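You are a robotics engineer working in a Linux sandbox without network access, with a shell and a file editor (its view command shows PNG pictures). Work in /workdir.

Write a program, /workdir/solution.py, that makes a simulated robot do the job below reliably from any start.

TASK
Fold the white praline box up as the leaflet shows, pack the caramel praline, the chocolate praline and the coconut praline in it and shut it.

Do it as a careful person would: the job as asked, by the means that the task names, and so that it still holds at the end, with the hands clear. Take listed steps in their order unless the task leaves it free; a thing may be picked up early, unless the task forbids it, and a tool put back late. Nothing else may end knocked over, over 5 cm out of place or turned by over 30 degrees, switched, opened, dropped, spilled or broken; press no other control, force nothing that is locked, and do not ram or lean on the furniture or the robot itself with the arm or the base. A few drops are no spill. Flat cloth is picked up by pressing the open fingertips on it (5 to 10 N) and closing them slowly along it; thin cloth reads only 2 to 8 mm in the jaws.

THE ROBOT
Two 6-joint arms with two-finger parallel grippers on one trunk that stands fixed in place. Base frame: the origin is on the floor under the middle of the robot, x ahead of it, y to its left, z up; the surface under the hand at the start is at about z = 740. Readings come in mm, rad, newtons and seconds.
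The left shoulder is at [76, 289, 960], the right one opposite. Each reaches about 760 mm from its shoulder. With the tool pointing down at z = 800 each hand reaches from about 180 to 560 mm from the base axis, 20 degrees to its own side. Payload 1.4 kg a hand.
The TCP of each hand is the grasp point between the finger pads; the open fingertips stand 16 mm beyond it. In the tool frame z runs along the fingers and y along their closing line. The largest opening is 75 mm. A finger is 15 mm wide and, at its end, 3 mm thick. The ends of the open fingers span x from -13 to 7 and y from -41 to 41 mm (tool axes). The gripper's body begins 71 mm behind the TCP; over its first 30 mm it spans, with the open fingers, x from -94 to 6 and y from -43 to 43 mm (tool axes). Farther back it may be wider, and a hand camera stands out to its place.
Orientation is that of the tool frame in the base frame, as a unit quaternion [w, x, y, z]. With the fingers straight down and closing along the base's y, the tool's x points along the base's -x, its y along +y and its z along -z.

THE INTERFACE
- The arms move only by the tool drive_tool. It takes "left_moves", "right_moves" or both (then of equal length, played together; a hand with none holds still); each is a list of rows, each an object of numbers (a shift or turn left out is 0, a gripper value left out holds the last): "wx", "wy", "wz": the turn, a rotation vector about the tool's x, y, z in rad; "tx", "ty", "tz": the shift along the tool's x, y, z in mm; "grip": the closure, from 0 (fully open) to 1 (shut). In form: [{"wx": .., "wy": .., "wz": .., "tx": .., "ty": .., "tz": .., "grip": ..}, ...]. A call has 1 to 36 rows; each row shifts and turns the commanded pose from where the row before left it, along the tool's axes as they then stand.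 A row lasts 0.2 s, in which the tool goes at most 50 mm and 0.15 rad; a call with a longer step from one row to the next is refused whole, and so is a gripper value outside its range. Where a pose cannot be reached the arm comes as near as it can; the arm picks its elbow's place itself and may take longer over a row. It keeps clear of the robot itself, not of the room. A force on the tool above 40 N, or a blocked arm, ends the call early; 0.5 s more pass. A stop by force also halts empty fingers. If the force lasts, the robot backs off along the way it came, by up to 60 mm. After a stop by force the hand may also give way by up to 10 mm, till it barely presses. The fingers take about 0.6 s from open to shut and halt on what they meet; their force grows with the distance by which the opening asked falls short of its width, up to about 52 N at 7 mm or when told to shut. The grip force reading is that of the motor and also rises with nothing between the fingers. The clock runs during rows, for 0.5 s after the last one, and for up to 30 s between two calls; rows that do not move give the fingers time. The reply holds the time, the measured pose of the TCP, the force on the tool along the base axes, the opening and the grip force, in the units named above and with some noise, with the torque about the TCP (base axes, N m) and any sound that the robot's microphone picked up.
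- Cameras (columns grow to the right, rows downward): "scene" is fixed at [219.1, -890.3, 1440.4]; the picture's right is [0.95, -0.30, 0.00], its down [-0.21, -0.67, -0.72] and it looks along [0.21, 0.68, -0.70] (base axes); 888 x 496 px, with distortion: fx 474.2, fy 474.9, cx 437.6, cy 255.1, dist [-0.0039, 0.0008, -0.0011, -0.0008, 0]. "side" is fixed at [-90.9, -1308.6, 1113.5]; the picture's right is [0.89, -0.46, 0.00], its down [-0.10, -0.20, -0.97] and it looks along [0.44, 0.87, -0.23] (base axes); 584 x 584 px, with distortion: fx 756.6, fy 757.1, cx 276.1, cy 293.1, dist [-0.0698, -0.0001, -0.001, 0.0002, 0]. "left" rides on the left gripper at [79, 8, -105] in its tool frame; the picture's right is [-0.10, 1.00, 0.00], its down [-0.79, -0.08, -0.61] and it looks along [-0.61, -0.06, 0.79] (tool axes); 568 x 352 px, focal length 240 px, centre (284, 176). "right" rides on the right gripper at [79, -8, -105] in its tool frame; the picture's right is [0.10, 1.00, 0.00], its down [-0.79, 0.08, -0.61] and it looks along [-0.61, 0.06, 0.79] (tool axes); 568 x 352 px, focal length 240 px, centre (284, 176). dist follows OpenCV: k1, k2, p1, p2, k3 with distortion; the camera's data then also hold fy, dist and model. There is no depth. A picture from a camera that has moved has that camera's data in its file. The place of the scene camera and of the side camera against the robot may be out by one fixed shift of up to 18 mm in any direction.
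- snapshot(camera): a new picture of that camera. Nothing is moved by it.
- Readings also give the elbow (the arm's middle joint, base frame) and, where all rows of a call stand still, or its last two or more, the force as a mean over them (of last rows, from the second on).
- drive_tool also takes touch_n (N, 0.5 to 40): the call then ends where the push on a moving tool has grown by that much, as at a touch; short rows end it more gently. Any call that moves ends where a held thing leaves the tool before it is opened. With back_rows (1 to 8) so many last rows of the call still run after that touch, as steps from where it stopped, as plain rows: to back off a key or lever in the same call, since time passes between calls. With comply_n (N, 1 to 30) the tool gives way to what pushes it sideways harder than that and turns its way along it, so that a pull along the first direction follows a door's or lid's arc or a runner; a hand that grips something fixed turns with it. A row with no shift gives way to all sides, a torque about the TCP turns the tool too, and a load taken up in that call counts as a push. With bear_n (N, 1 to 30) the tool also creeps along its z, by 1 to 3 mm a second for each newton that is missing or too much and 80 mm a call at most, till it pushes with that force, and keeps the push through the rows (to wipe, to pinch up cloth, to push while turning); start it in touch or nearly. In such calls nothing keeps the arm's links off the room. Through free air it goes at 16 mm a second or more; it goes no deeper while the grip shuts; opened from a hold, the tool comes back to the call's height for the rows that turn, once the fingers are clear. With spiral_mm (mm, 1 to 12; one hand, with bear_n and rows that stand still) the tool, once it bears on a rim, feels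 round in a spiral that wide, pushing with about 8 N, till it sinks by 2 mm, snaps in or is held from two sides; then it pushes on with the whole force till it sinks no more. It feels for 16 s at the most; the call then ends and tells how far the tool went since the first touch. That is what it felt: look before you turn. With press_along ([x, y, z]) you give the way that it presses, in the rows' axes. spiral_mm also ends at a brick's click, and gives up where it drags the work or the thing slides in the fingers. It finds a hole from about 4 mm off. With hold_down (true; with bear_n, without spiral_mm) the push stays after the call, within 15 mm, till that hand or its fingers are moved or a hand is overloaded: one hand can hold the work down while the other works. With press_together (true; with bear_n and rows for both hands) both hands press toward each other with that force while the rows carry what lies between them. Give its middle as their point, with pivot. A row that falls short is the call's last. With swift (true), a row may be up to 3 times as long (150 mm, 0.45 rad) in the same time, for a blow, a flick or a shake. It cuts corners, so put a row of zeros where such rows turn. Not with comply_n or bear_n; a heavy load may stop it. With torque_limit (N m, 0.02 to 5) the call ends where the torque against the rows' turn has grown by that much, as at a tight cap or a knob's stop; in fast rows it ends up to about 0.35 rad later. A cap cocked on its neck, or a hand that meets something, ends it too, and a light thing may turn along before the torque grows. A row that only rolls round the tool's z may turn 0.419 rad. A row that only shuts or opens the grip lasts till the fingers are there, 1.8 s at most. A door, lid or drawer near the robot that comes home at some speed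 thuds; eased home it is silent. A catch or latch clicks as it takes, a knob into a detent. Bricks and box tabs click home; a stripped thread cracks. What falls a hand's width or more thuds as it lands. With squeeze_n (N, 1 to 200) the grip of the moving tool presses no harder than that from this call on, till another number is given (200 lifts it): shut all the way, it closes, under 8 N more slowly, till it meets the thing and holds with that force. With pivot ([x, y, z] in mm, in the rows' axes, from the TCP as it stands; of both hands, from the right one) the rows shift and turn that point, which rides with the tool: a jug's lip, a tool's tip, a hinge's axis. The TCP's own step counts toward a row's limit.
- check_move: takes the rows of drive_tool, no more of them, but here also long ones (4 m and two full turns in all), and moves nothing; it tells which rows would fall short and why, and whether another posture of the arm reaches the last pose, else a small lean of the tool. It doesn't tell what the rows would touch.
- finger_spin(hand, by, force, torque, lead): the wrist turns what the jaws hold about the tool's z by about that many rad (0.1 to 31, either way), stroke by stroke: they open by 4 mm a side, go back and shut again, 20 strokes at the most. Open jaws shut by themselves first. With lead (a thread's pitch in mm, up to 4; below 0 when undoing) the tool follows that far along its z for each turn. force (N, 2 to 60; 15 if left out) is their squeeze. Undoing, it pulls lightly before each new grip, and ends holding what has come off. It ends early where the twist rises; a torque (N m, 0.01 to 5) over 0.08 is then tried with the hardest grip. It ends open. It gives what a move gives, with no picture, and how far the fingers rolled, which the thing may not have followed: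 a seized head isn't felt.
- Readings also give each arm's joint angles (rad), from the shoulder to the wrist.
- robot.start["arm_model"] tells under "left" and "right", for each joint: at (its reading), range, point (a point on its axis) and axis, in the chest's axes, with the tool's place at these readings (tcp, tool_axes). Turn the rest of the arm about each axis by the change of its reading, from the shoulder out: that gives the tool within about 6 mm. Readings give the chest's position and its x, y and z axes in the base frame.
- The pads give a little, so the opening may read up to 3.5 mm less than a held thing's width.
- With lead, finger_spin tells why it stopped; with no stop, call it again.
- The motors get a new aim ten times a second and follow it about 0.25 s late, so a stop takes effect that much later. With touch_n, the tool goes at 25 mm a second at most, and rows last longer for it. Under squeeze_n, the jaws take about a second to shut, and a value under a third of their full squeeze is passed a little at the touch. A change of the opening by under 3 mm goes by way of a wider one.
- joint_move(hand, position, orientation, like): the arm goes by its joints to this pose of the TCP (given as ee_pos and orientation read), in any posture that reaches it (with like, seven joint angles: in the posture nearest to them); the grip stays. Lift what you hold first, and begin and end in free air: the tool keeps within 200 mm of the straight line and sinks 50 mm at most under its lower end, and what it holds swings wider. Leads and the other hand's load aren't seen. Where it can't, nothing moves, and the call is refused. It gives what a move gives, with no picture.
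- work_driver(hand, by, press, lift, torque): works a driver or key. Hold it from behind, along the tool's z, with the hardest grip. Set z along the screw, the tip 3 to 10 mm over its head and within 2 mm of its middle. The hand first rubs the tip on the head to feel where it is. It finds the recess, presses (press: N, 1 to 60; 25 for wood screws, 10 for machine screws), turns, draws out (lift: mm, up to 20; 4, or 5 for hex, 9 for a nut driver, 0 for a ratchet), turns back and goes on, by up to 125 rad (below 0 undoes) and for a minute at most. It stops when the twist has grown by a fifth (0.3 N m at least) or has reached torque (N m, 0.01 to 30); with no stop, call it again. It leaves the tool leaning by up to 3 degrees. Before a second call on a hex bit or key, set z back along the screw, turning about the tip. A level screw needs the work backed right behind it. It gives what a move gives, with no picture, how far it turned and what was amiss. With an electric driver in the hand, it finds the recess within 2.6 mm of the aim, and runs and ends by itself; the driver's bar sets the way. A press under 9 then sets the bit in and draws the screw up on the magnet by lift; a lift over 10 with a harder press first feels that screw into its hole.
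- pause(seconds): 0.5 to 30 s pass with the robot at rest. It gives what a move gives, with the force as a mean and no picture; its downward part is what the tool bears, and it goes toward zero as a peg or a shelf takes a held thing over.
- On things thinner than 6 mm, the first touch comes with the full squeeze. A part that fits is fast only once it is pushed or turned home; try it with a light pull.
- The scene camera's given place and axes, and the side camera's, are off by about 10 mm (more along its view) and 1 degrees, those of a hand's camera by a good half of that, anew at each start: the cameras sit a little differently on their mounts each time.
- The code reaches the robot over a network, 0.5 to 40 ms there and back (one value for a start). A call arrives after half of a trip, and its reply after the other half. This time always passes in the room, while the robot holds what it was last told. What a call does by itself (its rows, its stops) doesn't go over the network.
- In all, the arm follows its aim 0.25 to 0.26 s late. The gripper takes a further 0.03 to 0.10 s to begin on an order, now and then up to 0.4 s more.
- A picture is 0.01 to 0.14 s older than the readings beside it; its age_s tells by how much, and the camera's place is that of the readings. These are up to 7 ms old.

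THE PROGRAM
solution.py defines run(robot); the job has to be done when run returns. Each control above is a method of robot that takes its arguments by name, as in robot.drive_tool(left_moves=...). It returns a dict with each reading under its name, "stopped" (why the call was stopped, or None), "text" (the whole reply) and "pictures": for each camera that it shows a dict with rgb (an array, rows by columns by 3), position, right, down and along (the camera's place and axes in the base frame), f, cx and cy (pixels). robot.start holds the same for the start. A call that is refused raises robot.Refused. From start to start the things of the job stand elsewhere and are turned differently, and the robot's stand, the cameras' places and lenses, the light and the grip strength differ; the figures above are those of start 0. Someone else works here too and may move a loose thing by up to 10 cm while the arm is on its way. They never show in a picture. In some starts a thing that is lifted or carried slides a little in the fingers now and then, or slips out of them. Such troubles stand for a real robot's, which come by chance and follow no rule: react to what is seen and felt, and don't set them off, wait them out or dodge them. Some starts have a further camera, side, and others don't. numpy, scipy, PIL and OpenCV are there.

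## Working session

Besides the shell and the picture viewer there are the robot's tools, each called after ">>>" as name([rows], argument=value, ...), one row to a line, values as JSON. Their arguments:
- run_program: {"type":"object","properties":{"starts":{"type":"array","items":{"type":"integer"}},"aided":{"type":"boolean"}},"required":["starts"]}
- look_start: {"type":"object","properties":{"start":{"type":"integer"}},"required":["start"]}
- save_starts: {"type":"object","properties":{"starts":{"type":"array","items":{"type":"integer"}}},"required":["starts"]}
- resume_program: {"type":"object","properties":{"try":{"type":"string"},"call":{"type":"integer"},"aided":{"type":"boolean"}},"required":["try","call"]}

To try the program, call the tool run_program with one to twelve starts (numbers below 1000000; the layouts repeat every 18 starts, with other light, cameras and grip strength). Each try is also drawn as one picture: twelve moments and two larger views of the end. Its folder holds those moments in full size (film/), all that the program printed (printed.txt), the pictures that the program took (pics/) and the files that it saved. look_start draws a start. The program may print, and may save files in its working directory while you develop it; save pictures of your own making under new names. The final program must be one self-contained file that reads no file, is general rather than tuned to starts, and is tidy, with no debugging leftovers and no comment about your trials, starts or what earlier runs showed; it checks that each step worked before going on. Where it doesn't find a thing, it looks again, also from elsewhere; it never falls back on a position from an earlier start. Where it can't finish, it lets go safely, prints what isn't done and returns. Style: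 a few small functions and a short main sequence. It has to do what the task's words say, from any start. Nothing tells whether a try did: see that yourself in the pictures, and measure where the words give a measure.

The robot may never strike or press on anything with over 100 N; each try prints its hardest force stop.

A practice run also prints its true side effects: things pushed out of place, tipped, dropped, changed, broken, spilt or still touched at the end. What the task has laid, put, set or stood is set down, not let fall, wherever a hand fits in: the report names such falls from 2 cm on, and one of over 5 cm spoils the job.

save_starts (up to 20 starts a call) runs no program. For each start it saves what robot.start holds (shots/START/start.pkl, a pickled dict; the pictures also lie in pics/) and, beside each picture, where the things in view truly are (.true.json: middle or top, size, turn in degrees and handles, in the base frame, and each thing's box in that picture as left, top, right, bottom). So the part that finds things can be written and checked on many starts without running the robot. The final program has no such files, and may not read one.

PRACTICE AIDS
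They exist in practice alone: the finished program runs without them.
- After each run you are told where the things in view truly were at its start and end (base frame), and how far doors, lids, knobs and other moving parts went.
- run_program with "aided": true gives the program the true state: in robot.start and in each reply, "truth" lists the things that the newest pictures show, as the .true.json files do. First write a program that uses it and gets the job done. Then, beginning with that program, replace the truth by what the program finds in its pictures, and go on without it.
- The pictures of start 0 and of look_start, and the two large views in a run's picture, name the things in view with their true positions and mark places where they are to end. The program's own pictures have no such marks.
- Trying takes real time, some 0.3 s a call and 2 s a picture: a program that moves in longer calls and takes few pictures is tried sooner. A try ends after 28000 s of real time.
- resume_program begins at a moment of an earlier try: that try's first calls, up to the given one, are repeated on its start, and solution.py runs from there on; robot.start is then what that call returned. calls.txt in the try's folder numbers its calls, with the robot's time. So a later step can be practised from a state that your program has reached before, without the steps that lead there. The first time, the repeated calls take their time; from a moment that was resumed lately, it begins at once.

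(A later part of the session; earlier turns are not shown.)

```bash
cd /workdir/src && ls && cat p1_arm.py p2_box.py p3_truth.py
```

```text
dev.py
fake.py
main.py
main_seq.py
mk.py
out.sh
p1_arm.py
p2_box.py
p3_truth.py
p4_task.py
pics.py
scratch.py
vis.txt
"""Folds the praline box, packs the three pralines and shuts it.

Units are mm, degrees and newtons. A hand's pose is that of the point between its fingertips.
"""
from collections import namedtuple

import cv2
import numpy as np
from numpy.linalg import inv, norm
from scipy.optimize import least_squares
from scipy.spatial.transform import Rotation

TABLE = 740.0
DOWN = np.diag([1.0, -1.0, -1.0])


class Failed(Exception):
    """A step of the job could not be done."""


class Stopped(Failed):
    """An arm's move ended early."""


# ---------------------------------------------------------------- geometry

def cos(degrees):
    return np.cos(np.radians(degrees))


def sin(degrees):
    return np.sin(np.radians(degrees))


def rotation(vector):
    return cv2.Rodrigues(np.array(vector, float))[0]


def rotvec(matrix):
    return Rotation.from_matrix(matrix).as_rotvec()


def turn(x=0, y=0, z=0):
    return rotation(np.radians([x, y, z]))


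def pose(point=(0, 0, 0), axes=np.eye(3)):
    frame = np.eye(4)
    frame[:3, :3], frame[:3, 3] = axes, point
    return frame


def carry(frame, points):
    return np.asarray(points, float) @ frame[:3, :3].T + frame[:3, 3]


def apart(a, b):
    """The shift and the rotation vector from pose a to pose b, in a's axes."""
    change = inv(a) @ b
    return change[:3, 3], rotvec(change[:3, :3])


def blend(a, b, share):
    shift, twist = apart(a, b)
    return a @ pose(shift * share, rotation(twist * share))


# ---------------------------------------------------------------- arms

JOINTS = [0, 1, 3, 4, 5, 6]
FINGERTIP = pose([0, 0, 16])
SERVO = np.array([78, 78, 78, 13, 13, 13.0])             # N m/rad
FLEX = np.radians([0.05, 0.05, 0.12, 0.6, 0.6, 0.6])     # rad/(N m), not in the readings
LAG = np.array([6.5, 14, 12, 11, 19, 11]) / 1000         # rad lost to friction
NO_FORCE = np.zeros(3)

Step = namedtuple("Step", "pose gap force", defaults=[None, NO_FORCE])


class Arm:
    """One soft arm, commanded in true fingertip poses and pushing forces."""

    def __init__(self, robot, name):
        self.robot, self.name, self.reply = robot, name, robot.start
        model = robot.start["arm_model"][name]
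        chest = pose(robot.start["chest position"], np.transpose(robot.start["chest axes"]))
        self.zero, self.limits = np.array(model["at"])[JOINTS], np.array(model["range"])[JOINTS]
        self.points = carry(chest, model["point"])[JOINTS]
        self.axes = [chest[:3, :3] @ axis / norm(axis) for axis in np.array(model["axis"])[JOINTS]]
        self.tool = chest @ pose(model["tcp"], rotation(rotvec(np.transpose(model["tool_axes"])))) @ FINGERTIP
        self.base, self.offsets = np.eye(4), np.zeros(6)
        self.command = self.chain(self.joints())[0]
        self.gap, self.asked, self.squeeze = self.opening(), self.opening(), None
        self.aim, self.force, self.lead = self.command, NO_FORCE, np.zeros(6)

    def joints(self):
        return np.array(self.reply[self.name + "_joint angles"])[JOINTS]

    def opening(self):
        return self.reply[self.name + "_opening"]

    def chain(self, joints):
        """The hand's pose, and a point and the axis of each joint."""
        frame, points, axes = np.eye(4), [], []
        for point, axis, angle in zip(self.points, self.axes, joints - self.zero):
            points.append(carry(frame, point))
            axes.append(frame[:3, :3] @ axis)
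            spin = rotation(axis * angle)
            frame = frame @ pose(point - spin @ point, spin)
        return frame @ self.tool, np.array(points), np.array(axes)

    def solve(self, goal, joints=None):
        """True joint angles for a true pose, and how far they are from their limits (below 0: no reach)."""
        goal, joints = inv(self.base) @ goal, np.array(self.zero if joints is None else joints)
        for _ in range(40):
            hand, points, axes = self.chain(joints)
            error = np.r_[(goal[:3, 3] - hand[:3, 3]) / 300, rotvec(goal[:3, :3] @ hand[:3, :3].T)]
            if abs(error).max() < 2e-4:
                joints[5] = (joints[5] + np.pi) % (2 * np.pi) - np.pi
                return joints, min(*(joints - self.limits[:, 0]), *(self.limits[:, 1] - joints), joints[2] - 0.25)
            slope = np.hstack([np.cross(axes, hand[:3, 3] - points) / 300, axes])
            change = np.linalg.solve(slope @ slope.T + 1e-4 * np.eye(6), slope @ error)
            joints += change * min(1, 0.4 / abs(change).max())
            joints[2] = np.clip(joints[2], 0.25, 3.1)
        return joints, -1

    def reaches(self, goal, margin=0.05):
        corners = carry(goal, [[x, y, z] for x in (-90, 0) for y in (-50, 50) for z in (-105, -165, -235)] + [[95, 0, -125]])
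        on_platform = (corners[:, 0] < 165) & (corners[:, 2] < 925) & (corners[:, 2] > 835)
        return not on_platform.any() and self.solve(goal)[1] > margin

    def sag(self, joints):
        """How far the arm's weight bends each joint beyond its reading."""
        hand, points, axes = self.chain(joints)
        centres = [*(points[1:4] + points[2:5]) / 2, points[4], carry(hand, [-37, 0, -145])]
        torque = np.zeros(6)
        for count, (centre, kg) in enumerate(zip(centres, (1.47, 0.98, 0.47, 0.4, 0.95)), 2):
            torque[:count] -= np.cross(axes[:count], centre - points[:count])[:, 2] * kg * 0.00981
        return FLEX * torque

    def now(self):
        joints = self.joints()
        return self.base @ self.chain(joints + self.offsets + self.sag(joints))[0]

    def order(self, joints, force=NO_FORCE, side=0.0):
        """The pose to command so that the joints come to these true angles while the hand pushes."""
        hand, points, axes = self.chain(joints)
        torque = np.cross(axes, carry(hand, [0, side, 0]) - points) @ force / 1000
        return self.chain(joints - self.offsets - self.sag(joints) + self.lead + torque * (1 / SERVO + FLEX / 2))[0]

    def travel(self, goal, gap=None):
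        """Goes through free air by the joints."""
        joints, margin = self.solve(goal)
        if margin < 0:
            raise Failed(f"the {self.name} hand cannot reach {goal[:3, 3].round()}")
        self.lead = np.clip(joints - self.offsets - self.sag(joints) - self.joints(), -LAG, LAG)
        command = self.order(joints)
        tcp = command @ inv(FINGERTIP)
        try:
            self.reply = self.robot.joint_move(
                hand=self.name, position=tcp[:3, 3].tolist(), like=np.insert(joints, 2, 0).tolist(),
                orientation=np.roll(Rotation.from_matrix(tcp[:3, :3]).as_quat(), 1).tolist())
            self.command, self.aim, self.force = command, goal, NO_FORCE
        except self.robot.Refused:
            way = np.linspace(self.solve(self.aim, self.joints())[0], joints, 8)
            self.move([Step(self.base @ self.chain(angles)[0]) for angles in way], 200, 38)
        if gap is not None and abs(gap - self.gap) > 3:
            self.move([Step(goal, gap)])
        self.settle()

    def settle(self):
        """In free air: takes the pose where friction has left the arm as the start of the next move."""
        wanted = self.solve(self.aim, self.joints())[0]
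        self.aim = self.now()
        self.lead += wanted - self.solve(self.aim, wanted)[0]

    def move(self, steps, speed=120, spin=28, finger=0):
        """Follows the steps with one fingertip (finger -1 or 1) or their middle (0). A step with a gap ends a hold."""
        last = Step(self.aim @ pose([0, finger * self.gap / 2, 0]), self.gap, self.force)
        joints, plan = self.solve(self.aim, self.joints())[0], []
        for step in steps:
            jaws_move = step.gap is not None
            step = step if jaws_move else step._replace(gap=last.gap)
            shift, twist = apart(last.pose, step.pose)
            seconds = max(norm(shift) / speed, np.degrees(norm(twist)) / spin,
                          abs(step.gap - last.gap) / (2 * speed), norm(step.force - last.force) / 20)
            for share in np.linspace(0, 1, int(seconds / 0.2 + 2))[1:]:
                gap = last.gap + (step.gap - last.gap) * share
                aim = blend(last.pose, step.pose, share) @ pose([0, -finger * gap / 2, 0])
                before, (joints, margin) = joints, self.solve(aim, joints)
                if margin < 0:
                    raise Failed(f"the {self.name} hand cannot reach {aim[:3, 3].round()}")
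                plan.append((aim, joints, joints - before, gap, last.force + (step.force - last.force) * share,
                             jaws_move and not 0 < (1 - share) * abs(step.gap - last.gap) <= 3.1))
            last = step
        rows, squeeze = [], self.squeeze
        for self.aim, joints, change, self.gap, self.force, jaws_move in plan:
            self.lead = np.clip(self.lead + 5 * change, -LAG, LAG)
            rows += self.rows_to(self.order(joints, self.force, finger * self.gap / 2))
            if jaws_move and abs(self.gap - self.asked) > 3.1:
                self.asked, self.squeeze = np.clip(self.gap, 0, 75), None
                rows[-1]["grip"] = float(1 - self.asked / 75)
        self.drive(rows, squeeze)

    def rows_to(self, command):
        start, end, self.command = self.command @ inv(FINGERTIP), command @ inv(FINGERTIP), command
        shift, twist = apart(start, end)
        way = [blend(start, end, share) for share in np.linspace(0, 1, int(max(norm(shift) / 48, norm(twist) / 0.14)) + 2)]
        return [dict(zip(("tx", "ty", "tz", "wx", "wy", "wz"), np.ravel(apart(a, b)).tolist())) for a, b in zip(way, way[1:])]

    def drive(self, rows, squeeze):
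        for first in range(0, len(rows), 36):
            self.reply = self.robot.drive_tool(**{self.name + "_moves": rows[first:first + 36]}, squeeze_n=squeeze or 200)
            if self.reply["stopped"] or "out of reach" in self.reply["text"]:
                self.command, self.aim, self.gap = self.chain(self.joints())[0], self.now(), self.opening()
                self.force, self.lead = NO_FORCE, np.zeros(6)
                if "left the tool" in self.reply["text"]:
                    return
                raise Stopped(f"the {self.name} arm was stopped: {self.reply['stopped'] or 'out of reach'}")
        if self.squeeze:
            self.gap = self.opening()

    def shut(self, squeeze=200, finger=0):
        """Squeezes the jaws while one finger, or their middle, stays in place. Gives the width held."""
        before, self.squeeze, self.asked = self.gap, squeeze, 0
        self.drive([{"grip": 1.0}] + [{"tx": 0.0}] * 4, squeeze)
        self.aim = self.aim @ pose([0, finger * (before - self.gap) / 2, 0])
        return self.gap

    def wait(self, seconds):
        self.reply = self.robot.pause(seconds=float(np.clip(seconds, 0.5, 30)))

    def withdraw(self, height=110, gap=None):
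        """Draws the fingers back to this height over the table, leaning where the reach asks for it."""
        rise = max(TABLE + height - self.aim[2, 3], 0)
        first = pose([0, 0, min(rise, 45)]) @ self.aim
        self.move([Step(self.leaning(first), gap), Step(self.leaning(pose([0, 0, rise]) @ self.aim))])

    def leaning(self, goal, margin=0.05):
        """The pose itself, or else the least lean of it toward the shoulder that is in reach."""
        out = goal[:2, 3] - self.points[0, :2]
        for lean in range(0, 50, 4):
            leant = pose(goal[:3, 3], turn(*np.array([out[1], -out[0]]) * lean / norm(out)) @ goal[:3, :3])
            if self.solve(leant)[1] > margin:
                return leant
        raise Failed(f"the {self.name} hand cannot reach {goal[:3, 3].round()}")

    def axes_for(self, points, heading, freedom):
        """Hand axes that reach all the points, as upright and as near to the heading as may be."""
        out = np.mean(points, 0)[:2] - self.points[0, :2]
        trials = [(lean, swing) for lean in range(0, 45, 4) for swing in range(-freedom, freedom + 1, 10)]
        for lean, swing in sorted(trials, key=lambda trial: 2 * trial[0] + abs(trial[1])):
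            axes = turn(*np.array([out[1], -out[0]]) * lean / norm(out)) @ turn(z=heading + swing) @ DOWN
            if all(self.reaches(pose(point, axes), 0.12) for point in points):
                return axes
        raise Failed(f"the {self.name} hand cannot reach {np.round(points[0])}")

    def approach(self, goal, gap, height=110):
        """Travels to above the pose and comes down to it."""
        self.travel(self.leaning(pose([0, 0, max(TABLE + height - goal[2, 3], 20)]) @ goal))
        self.move([Step(self.leaning(goal, 0.01), gap)])
        self.settle()


# ---------------------------------------------------------------- the box

# The flat blank in the box's frame: x toward the front wall, y toward the near side.
Panel = namedtuple("Panel", "parent hinge heading width outline")
CARD = 3.0


def whole(half):
    return half + [(x, -y) for x, y in half[::-1]]


PANELS = {
    "front wall": Panel("base", (103.2, 0), 0, 50.2, whole([(103.2, -93.5), (153.4, -93.5)])),
    "wall top": Panel("front wall", (153.4, 0), 0, 6.6, whole([(153.4, -93.5), (160, -93.3)])),
    "inner wall": Panel("wall top", (160, 0), 0, 47, whole(
        [(160, -93.3), (207, -90), (207, -70), (209.5, -68), (209.5, -37), (207, -35)])),
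    "back wall": Panel("base", (-100, 0), 180, 50, whole([(-150, -93.5), (-100, -93.5)])),
    "lid": Panel("back wall", (-150, 0), 180, 192.5, whole([(-342.5, -91.8), (-150, -91.8)])),
    "tuck flap": Panel("lid", (-342.5, 0), 180, 41, whole([(-383.4, -75.7), (-342.5, -87)])),
}
for _side, _sign in ("near ", 1), ("far ", -1):
    for _name, _parent, _hinge, _heading, _width, _outline in (
            ("side", "base", (0, 96.5), 90, 49.8, [(100, 96.5), (100, 146.3), (-96.7, 146.3), (-96.7, 96.5)]),
            ("front ear", _side + "side", (100, 96.5), 0, 60,
             [(100, 98.5), (160.4, 98.5), (160.4, 134), (141, 144.4), (100, 144.4)]),
            ("back ear", _side + "side", (-96.7, 96.5), 180, 57,
             [(-96.7, 144.4), (-133.4, 144.4), (-153.3, 134.4), (-153.3, 98.5), (-96.7, 98.5)]),
            ("wing", "lid", (-255, 91.8), 90, 42,
             [(-155, 91.8), (-160.5, 103.5), (-171, 115), (-184.5, 125), (-200.6, 133.8), (-319.3, 133.8), (-334.8, 91.8)])):
        PANELS[_side + _name] = Panel(_parent, (_hinge[0], _sign * _hinge[1]), _sign * _heading, _width,
                                      [(x, _sign * y) for x, y in _outline][::_sign])


def crease(name):
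    """A flat panel's crease in the box's frame: x across it and outward, z up."""
    return pose([*PANELS[name].hinge, CARD / 2], turn(z=PANELS[name].heading))


class Box:
    """Where the box is thought to lie, and the angle of each crease."""

    def __init__(self):
        self.state = dict.fromkeys(["x", "y", "heading", *PANELS], 0.0)

    def __getitem__(self, name):
        return self.state[name]

    def frame(self, name="base"):
        """Takes the flat blank's coordinates of a panel to the room."""
        if name == "base":
            return pose([self["x"], self["y"], TABLE], turn(z=self["heading"]))
        return self.hinge(name) @ pose(axes=turn(y=-self[name])) @ inv(crease(name))

    def hinge(self, name):
        return self.frame(PANELS[name].parent) @ crease(name)


class Cell:
    def __init__(self, robot):
        self.robot, self.box = robot, Box()
        self.left, self.right = Arm(robot, "left"), Arm(robot, "right")
        for a in (self.left,self.right):
            x=np.array(CALX[a.name]); P0=pose(a.points[0]); a.base=P0@pose(x[12:15],turn(*x[15:18]))@inv(P0)
            g=np.array([0,10,5.5,.3,0,0]); a.offsets=np.radians(x[6:12]+np.array([.1,.1,.1,.6,.6,.6])*(1+x[18:24])*g)-FLEX*g; a.aim=a.now()
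    def look(self, arm):
        self.robot.snapshot(camera=arm.name); self.box.state.update({k:v for k,v in TRUE.items() if k!='tilt'})
CALX={'left': [-2.21, -0.34, 3.31, 0.14, 0.25, 0.13, 0.17, -0.52, -0.94, 0.36, 0.86, 3.65, 0.04, -0.51, -2.49, -0.04, -0.37, -0.02, -0.0, -0.46, 0.78, -0.2, -0.04, -0.02], 'right': [2.84, 1.48, -7.01, 0.01, -0.2, -0.23, 0.19, 0.54, -0.93, -0.59, 0.64, 0.7, -2.77, 0.56, -1.25, 0.01, -0.82, 0.02, -0.0, -0.88, 0.19, 0.19, 0.33, -0.01]}
```

```bash
cd /workdir/src && cat p4_task.py
```

```text
# ---------------------------------------------------------------- folding

class Section:
    """The upright plane across a crease in which a hand works, its jaws closing across the crease.

    x runs outward from the crease and z up from it; roll leans the hand inward.
    """

    def __init__(self, hinge, outer, lean=0):
        self.hinge, self.outer = hinge, outer
        self.axes = turn(x=lean) @ turn(z=90 * outer) @ DOWN

    def at(self, x, z, roll, gap=None, down=0, inward=0):
        return Step(self.hinge @ pose([x, 0, z], turn(y=-roll) @ self.axes), gap, self.hinge[:3, :3] @ [-inward, 0, -down])

    def place(self, arm, finger=0):
        return carry(inv(self.hinge) @ arm.now(), [0, finger * arm.opening() / 2, 0])[[0, 2]]

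    def roll_limit(self, arm, rolls):
        reached = rolls[0]
        for roll in rolls[1:]:
            if not arm.reaches(self.at(*((32, 45) if roll < 10 else (-20 * sin(roll), 15)), roll).pose, 0.04):
                break
            reached = roll
        return reached


def section_for(arm, hinge):
    """The way to stand over a crease that leaves the most roll, with its outward and inward limits."""
    choices = []
    for outer in (-1, 1):
        for along in (0, -25, 25, -50, 50):
            section = Section(hinge @ pose([0, along, 0]), outer)
            least, most = section.roll_limit(arm, range(4, -17, -4)), section.roll_limit(arm, range(30, 43, 2))
            choices.append((most - 3 * max(least, -12) - abs(along) / 20, section, least, most))
    return max(choices, key=lambda choice: choice[0])[1:]


def prise(arm, section, width, angle, top):
    """Pins the card at a flat flap's crease, squeezes the flap's edge and rolls it up off the table."""
    inner, width = -section.outer, width * cos(angle + 4)
    arm.approach(section.at(width / 2 - 3, 18 + angle, -3).pose, width + 20, 75)
    arm.move([section.at(-13, 0.5, -3), section.at(-13, 0.5, -3, down=10), section.at(-4, 0.5, -4, width + 4, 10),
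              section.at(-4, 0.5, -4, down=21)], 22, finger=inner)
    arm.shut(16, inner)
    arm.move([section.at(1, 1.5, roll, None, min(21, 26 - roll / 4), -min(roll / 8, 4.5)) for roll in (20, top)], spin=15, finger=inner)
    arm.move([section.at(1, 1.5, top - 8, arm.gap + 4, 2), section.at(1, 10, top - 14),
              section.at(-2, 24, top - 22, width + 14), section.at(-2, 60, 5)], 70, finger=inner)


def take_flap(arm, section, width, angle, least_roll):
    """Slips one finger under a raised flap and shuts, which stands it up between the pads.

    Gives the hand's roll and how far the fingertips are from the crease.
    """
    roll = max(least_roll, angle - 90)
    across, along = np.array([cos(roll), sin(roll)]), np.array([-sin(roll), cos(roll)])
    flap = np.array([cos(angle), sin(angle)])
    for radius in range(14, int(width)):
        inner = radius * flap + [0, 2]
        gap = (width * flap - inner) @ across
        if (inner + gap * across)[1] > 0.5:
            break
    middle, depth = inner + gap / 2 * across, (width * flap - inner) @ along
    arm.approach(section.at(*middle + (depth + 12) * along, roll).pose, gap + 16, 75)
    arm.move([section.at(*middle, roll)], 50)
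    arm.move([section.at(*middle, roll, gap, 2), section.at(*(width - depth) * along, roll, 0, 6)], 25)
    if not 1 < arm.shut() < 12:
        raise Failed("the flap is not between the fingers")
    return roll, np.clip(section.place(arm)[1] / cos(roll), 10, width - 5)


def press_over(arm, section, radius, angle):
    """Pins the card inside a held flap with one finger and presses the flap over with the other."""
    roll, pin, inner = 25, 50, -section.outer
    gap = (1.5 + pin * sin(angle) + 2.5 * cos(angle)) / sin(angle - roll)
    arm.move([section.at(-radius * sin(roll), radius * cos(roll), roll, down=3), section.at(-pin / 2 - 4.5, 12, roll, 45, 8)], 50)
    arm.move([section.at(-pin, 2, roll, 45, 15), section.at(-pin, 2, roll, gap, 15)], 12, finger=inner)
    arm.wait(6)
    arm.move([section.at(-pin, 2, roll, 72, 12), section.at(-pin, 2, roll)], 25, finger=inner)
    arm.move([section.at(-25, 70, 10)])


def fold_flap(cell, name, wanted):
    """Folds a flap that lies on the table far over, so that it springs back to the wanted angle."""
    arm, width, over = cell.right, PANELS[name].width, (wanted + 1.5) / 0.6
    for _ in range(7):
        cell.look(arm)
        if cell.box[name] > wanted - 2.5:
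            return
        section, least, most = section_for(arm, cell.box.hinge(name))
        if cell.box[name] < 24:
            prise(arm, section, width, cell.box[name], most)
            continue
        _, radius = take_flap(arm, section, width, cell.box[name], least)
        press_over(arm, section, radius, over)
        over += 4
    raise Failed(f"the {name} does not stay up")


def slide_blank(cell, x, y):
    """Drags the flat blank by pressing on it. The fingers slip a little, so they go farther."""
    arm = cell.right
    for _ in range(5):
        cell.look(arm)
        shift = np.array([x - cell.box["x"], y - cell.box["y"], 0])
        if norm(shift) < 15:
            return
        start = cell.box.frame() @ pose([-80, 0, CARD], turn(z=90) @ DOWN)
        start, way = pose(-0.2 * shift) @ start, shift / norm(shift)
        end, down = pose(1.3 * shift) @ start, np.array([0, 0, -8.0])
        arm.approach(pose([0, 0, 15]) @ start, 70, 60)
        arm.move([Step(start), Step(start, force=down), Step(start, force=down + 5 * way), Step(end, force=down + 5 * way),
                  Step(end, force=down / 2), Step(pose([0, 0, 40]) @ end)], 55)
    raise Failed("the blank does not slide")


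def shift_box(cell, x, y, heading):
    """Slides the box over the table by its far side."""
    arm, box = cell.right, cell.box
    for _ in range(3):
        cell.look(arm)
        if np.hypot(box["x"] - x, box["y"] - y) < 12 and abs(box["heading"] - heading) < 3:
            return
        section, least, _ = section_for(arm, box.hinge("far side") @ pose([0, -25, 0]))
        _, radius = take_flap(arm, section, PANELS["far side"].width, box["far side"], least)
        held = section.at(0, radius + 1, 0).pose
        change = pose([x, y, TABLE], turn(z=heading)) @ inv(box.frame())
        arm.move([Step(held), Step(change @ held)], 80, 20)
        arm.move([Step(arm.aim, 40)])
        box.state.update(x=x, y=y, heading=heading)
        arm.withdraw(85)
    raise Failed("the box does not slide")


def hold_down(arm, point, heading, lean, newtons=14):
    """Presses the card on the table with both fingertips, the hand leaning toward the heading."""
    spots = [pose(point, turn(z=heading) @ turn(y=lean) @ turn(z=flip) @ DOWN) for flip in (0, 180)]
    spot = max(spots, key=lambda spot: arm.solve(spot)[1])
    arm.approach(pose([0, 0, 15]) @ spot, 36, 90)
    arm.move([Step(spot), Step(spot, force=newtons * (spot[:3, 2] + [0, 0, -2]) / 3)], 50)


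def release(arm):
    arm.move([Step(arm.aim)])
    arm.withdraw(90)


def fold_ear(cell, name, folded):
    """Takes an ear from above and twists it round its upright crease."""
    arm, box, panel = cell.right, cell.box, PANELS[name]
    end, side = np.sign(panel.hinge)
    corner = box.frame() @ pose([*panel.hinge, 29], turn(z=panel.heading))
    axes = turn(y=-22) @ turn(z=180) @ DOWN if side > 0 else DOWN

    def holding(angle):
        return corner @ pose(axes=turn(z=-end * side * angle)) @ pose([40, 0, 0], axes)

    first = next(angle for angle in range(int(box[name]), folded, 3) if arm.reaches(holding(angle), 0.08))
    start = pose(carry(box.frame(name) @ crease(name), [40, 28 * end * side, 0]), holding(first)[:3, :3])
    arm.approach(pose([0, 0, 34]) @ start, 36, 75)
    arm.move([Step(start), Step(holding(first), 3)], 60)
    if not 1 < arm.shut() < 7:
        raise Failed(f"the {name} is not between the fingers")
    arm.move([Step(holding(angle)) for angle in np.linspace(first, folded, 10)], spin=38)
    arm.wait(5)
    cell.look(arm)
    arm.move([Step(holding(angle)) for angle in np.linspace(folded, 90, 4)], spin=38)
    arm.move([Step(arm.aim, 30)])
    arm.withdraw(85)


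def lift_inner_wall(cell):
    """Bends the inner wall up a little, the fingers passing between the ears."""
    arm, box = cell.right, cell.box
    for _ in range(5):
        cell.look(arm)
        if box["inner wall"] > 14:
            return
        section = Section(box.hinge("inner wall") @ pose([0, 30, 0]), 1)
        prise(arm, section, PANELS["inner wall"].width, box["inner wall"], 36)
    raise Failed("the inner wall does not lift")


def on_inner_wall(wall, top, inner, radius, off=0):
    """Where a fingertip touches the inner wall's outer face, in the front wall's section."""
    face = wall + top + inner
    return sum(length * np.array([cos(angle), sin(angle)]) for length, angle in (
        (50.2, wall), (6.6, wall + top), (radius, face), (off + np.interp(face, (90, 200), (4, 1.5)), face - 90)))


def front_section(cell):
    for lean in range(0, 41, 4):
        section = Section(cell.box.hinge("front wall") @ pose([0, 45, 0]), 1, -lean)
        if all(cell.left.reaches(section.at(*place).pose) for place in ((-30, 95, -22), (-15, 14, 8))):
            break
    say("lean", lean)
    return section


def raise_front(cell):
    """Lifts the inner wall's edge with the fingertips, and the front wall with it."""
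    arm, box, section = cell.left, cell.box, front_section(cell)
    edge = on_inner_wall(box["front wall"], box["wall top"], box["inner wall"], 47, -4)
    arm.approach(section.at(*edge + [15, 10], -22).pose, 0, 115)
    arm.move([section.at(*edge + [off, -9], -22) for off in (15, 1)], 40)
    arm.move([section.at(*on_inner_wall(wall, 8, inner, 38), -22, None, down, inward) for wall, inner, down, inward in (
        (8, 34, -0.5, 1), (25, 40, -0.5, 1.5), (45, 40, 0, 2), (65, 40, 0, 2), (90, 40, 1, 3))], 40)
    arm.wait(3)
    arm.move([section.at(*on_inner_wall(wall, 0, 25, 38), -22) for wall in (70, 40)], 80)
    cell.look(arm)


def roll_over(cell):
    """Rolls the inner wall over the ears and pinches it home. Pushing close to its crease folds the wall top too."""
    arm, box, section = cell.left, cell.box, front_section(cell)
    angles = box["front wall"], box["wall top"], box["inner wall"]
    arm.move([section.at(*on_inner_wall(*angles, 11, 15), -22, 26)], finger=-1)
    arm.settle()
    follow(arm, section, CREASE_TOP, 19)
    arm.wait(2)
    follow(arm, section, PINCH_HOME[:3], 0)


def follow(arm, section, stroke, least_gap):
    for *place, roll, down, inward in stroke:
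        x, z = on_inner_wall(*place)
        gap = (1.5 - x) / cos(roll) if roll < 0 else (1.5 - x) * cos(roll) + (50 - z) * sin(roll)
        arm.move([section.at(x, z, roll, max(gap, least_gap), down, inward)], 25, finger=-1)


def pinch_home(cell):
    arm, box, section = cell.left, cell.box, front_section(cell)
    follow(arm, section, PINCH_HOME[3:], 0)
    arm.shut(30)
    cell.look(arm)
    ck()
    x, z = section.place(arm, -1)
    for roll in (0, 4, 7):
        arm.move([section.at(x, z - 2, roll, None, 14)], finger=-1)
    arm.move([section.at(x, z - 2, 5, None, 28)], finger=-1)
    arm.wait(2)
    cell.look(arm)
    arm.move([section.at(x, z - 2, 5, None, 4)], finger=-1)
    arm.move([Step(arm.aim, 40)])
    arm.withdraw(90)
    cell.look(arm)


# the three creases' angles, the fingertip's radius, the hand's roll, its force down and inward
CREASE_TOP = [(70, 0, 30, 11, -22, 0, 2), (90, 5, 35, 11, -22, 2, 4), (90, 35, 42, 11, -22, 9, 6),
              (90, 65, 45, 11, -22, 12, 4), (90, 92, 48, 11, -20, 14, 4)]
PINCH_HOME = [(90, 55, 33, 14, -25, 0, 3), (90, 55, 33, 41, -30, 0, 3), (90, 80, 36, 41, -25, 3, 1),
              (90, 85, 53, 41, -8, 2, 1), (90, 85, 65, 41, 6, 1, 0), (90, 76, 90, 41, 4, 0, -2), (90, 64, 116, 41, 0, 0, -2)]


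# ---------------------------------------------------------------- shutting

def on_lid(wall, lid, radius, off=0):
    """A point by the lid's outer face, in the back wall's section."""
    return sum(length * np.array([cos(angle), sin(angle)])
               for length, angle in ((50, wall), (radius, wall + lid), (off, wall + lid - 90)))


def hold_front(cell):
    arm, section = cell.left, Section(cell.box.hinge("front wall") @ pose([0, 30, 0]), 1, -14)
    arm.approach(section.at(-3, 70, 0).pose, 36, 90)
    arm.move([section.at(-3, 28, 0), section.at(-3, 28, 0, 9)], 60)
    arm.shut()
    arm.move([section.at(-3, 28, 0, down=6)])


def lift_lid(cell):
    """Raises the lid by its tuck flap, so that it stays off the table."""
    arm, box = cell.right, cell.box
    cell.look(arm)
    section = Section(box.hinge("back wall"), -1, 22)

    def holding(angle, gap=None):
        roll = 0.74 * angle
        return section.at(*on_lid(angle, 0, 192.5) + [-20 * sin(roll), 20 * cos(roll)], roll, gap)

    arm.approach(pose([0, 0, 36]) @ holding(0).pose, 30, 90)
    arm.move([holding(0), holding(0, 3)], 60)
    arm.shut()
    arm.move([holding(angle) for angle in range(5, 46, 5)])
    arm.move([holding(angle) for angle in range(50, 81, 5)])
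    arm.wait(4)
    arm.move([holding(angle) for angle in range(75, 29, -5)])
    arm.move([Step(arm.aim, 40), Step(arm.aim @ pose([0, 0, -40]))])
    cell.look(arm)


def shut_lid(cell):
    arm, box = cell.right, cell.box
    cell.left.move([Step(cell.left.aim), Step(cell.left.aim, 30), Step(cell.left.aim @ pose([0, 0, -60]))])
    cell.robot.snapshot(camera="scene")
    cell.look(arm)
    front = Section(box.hinge("front wall"), 1)
    cell.left.approach(front.at(16, 20, -40).pose, 0, 90)
    cell.left.move([front.at(6, 20, -40)], 40)
    section = Section(box.hinge("back wall"), -1, 14)
    wall, lid = box["back wall"], box["lid"]
    corner = on_lid(wall, lid, 194)
    arm.move([section.at(*corner + [30, 50], -15, 0), section.at(*corner + [20, -25], -20)])
    arm.move([section.at(*on_lid(angle, lid, 194) + [-4, -25], -20) for angle in np.linspace(wall, 88 - lid, 8)], 80)
    arm.move([section.at(*on_lid(90, angle, 160, 3), -25) for angle in (15, 25)], 80)
    ck()
    press_lid(cell)


def press_lid(cell):
    arm, box = cell.right, cell.box
    section = Section(box.hinge("back wall"), -1, 14)
    for wall, lid, down in (90, 35, 0), (90, 45, 0), (90, 55, 1), (88, 65, 1), (86, 74, 1), (85, 83, 1), (87, 87, 1), (90, 90, 6):
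        arm.move([section.at(*on_lid(wall, lid, 160, 2), -25, None, down)], 50)
    cell.robot.snapshot(camera="scene")
    cell.look(cell.left)
    arm.wait(5)
    release(arm)
    arm.wait(5)
    cell.look(arm)
```

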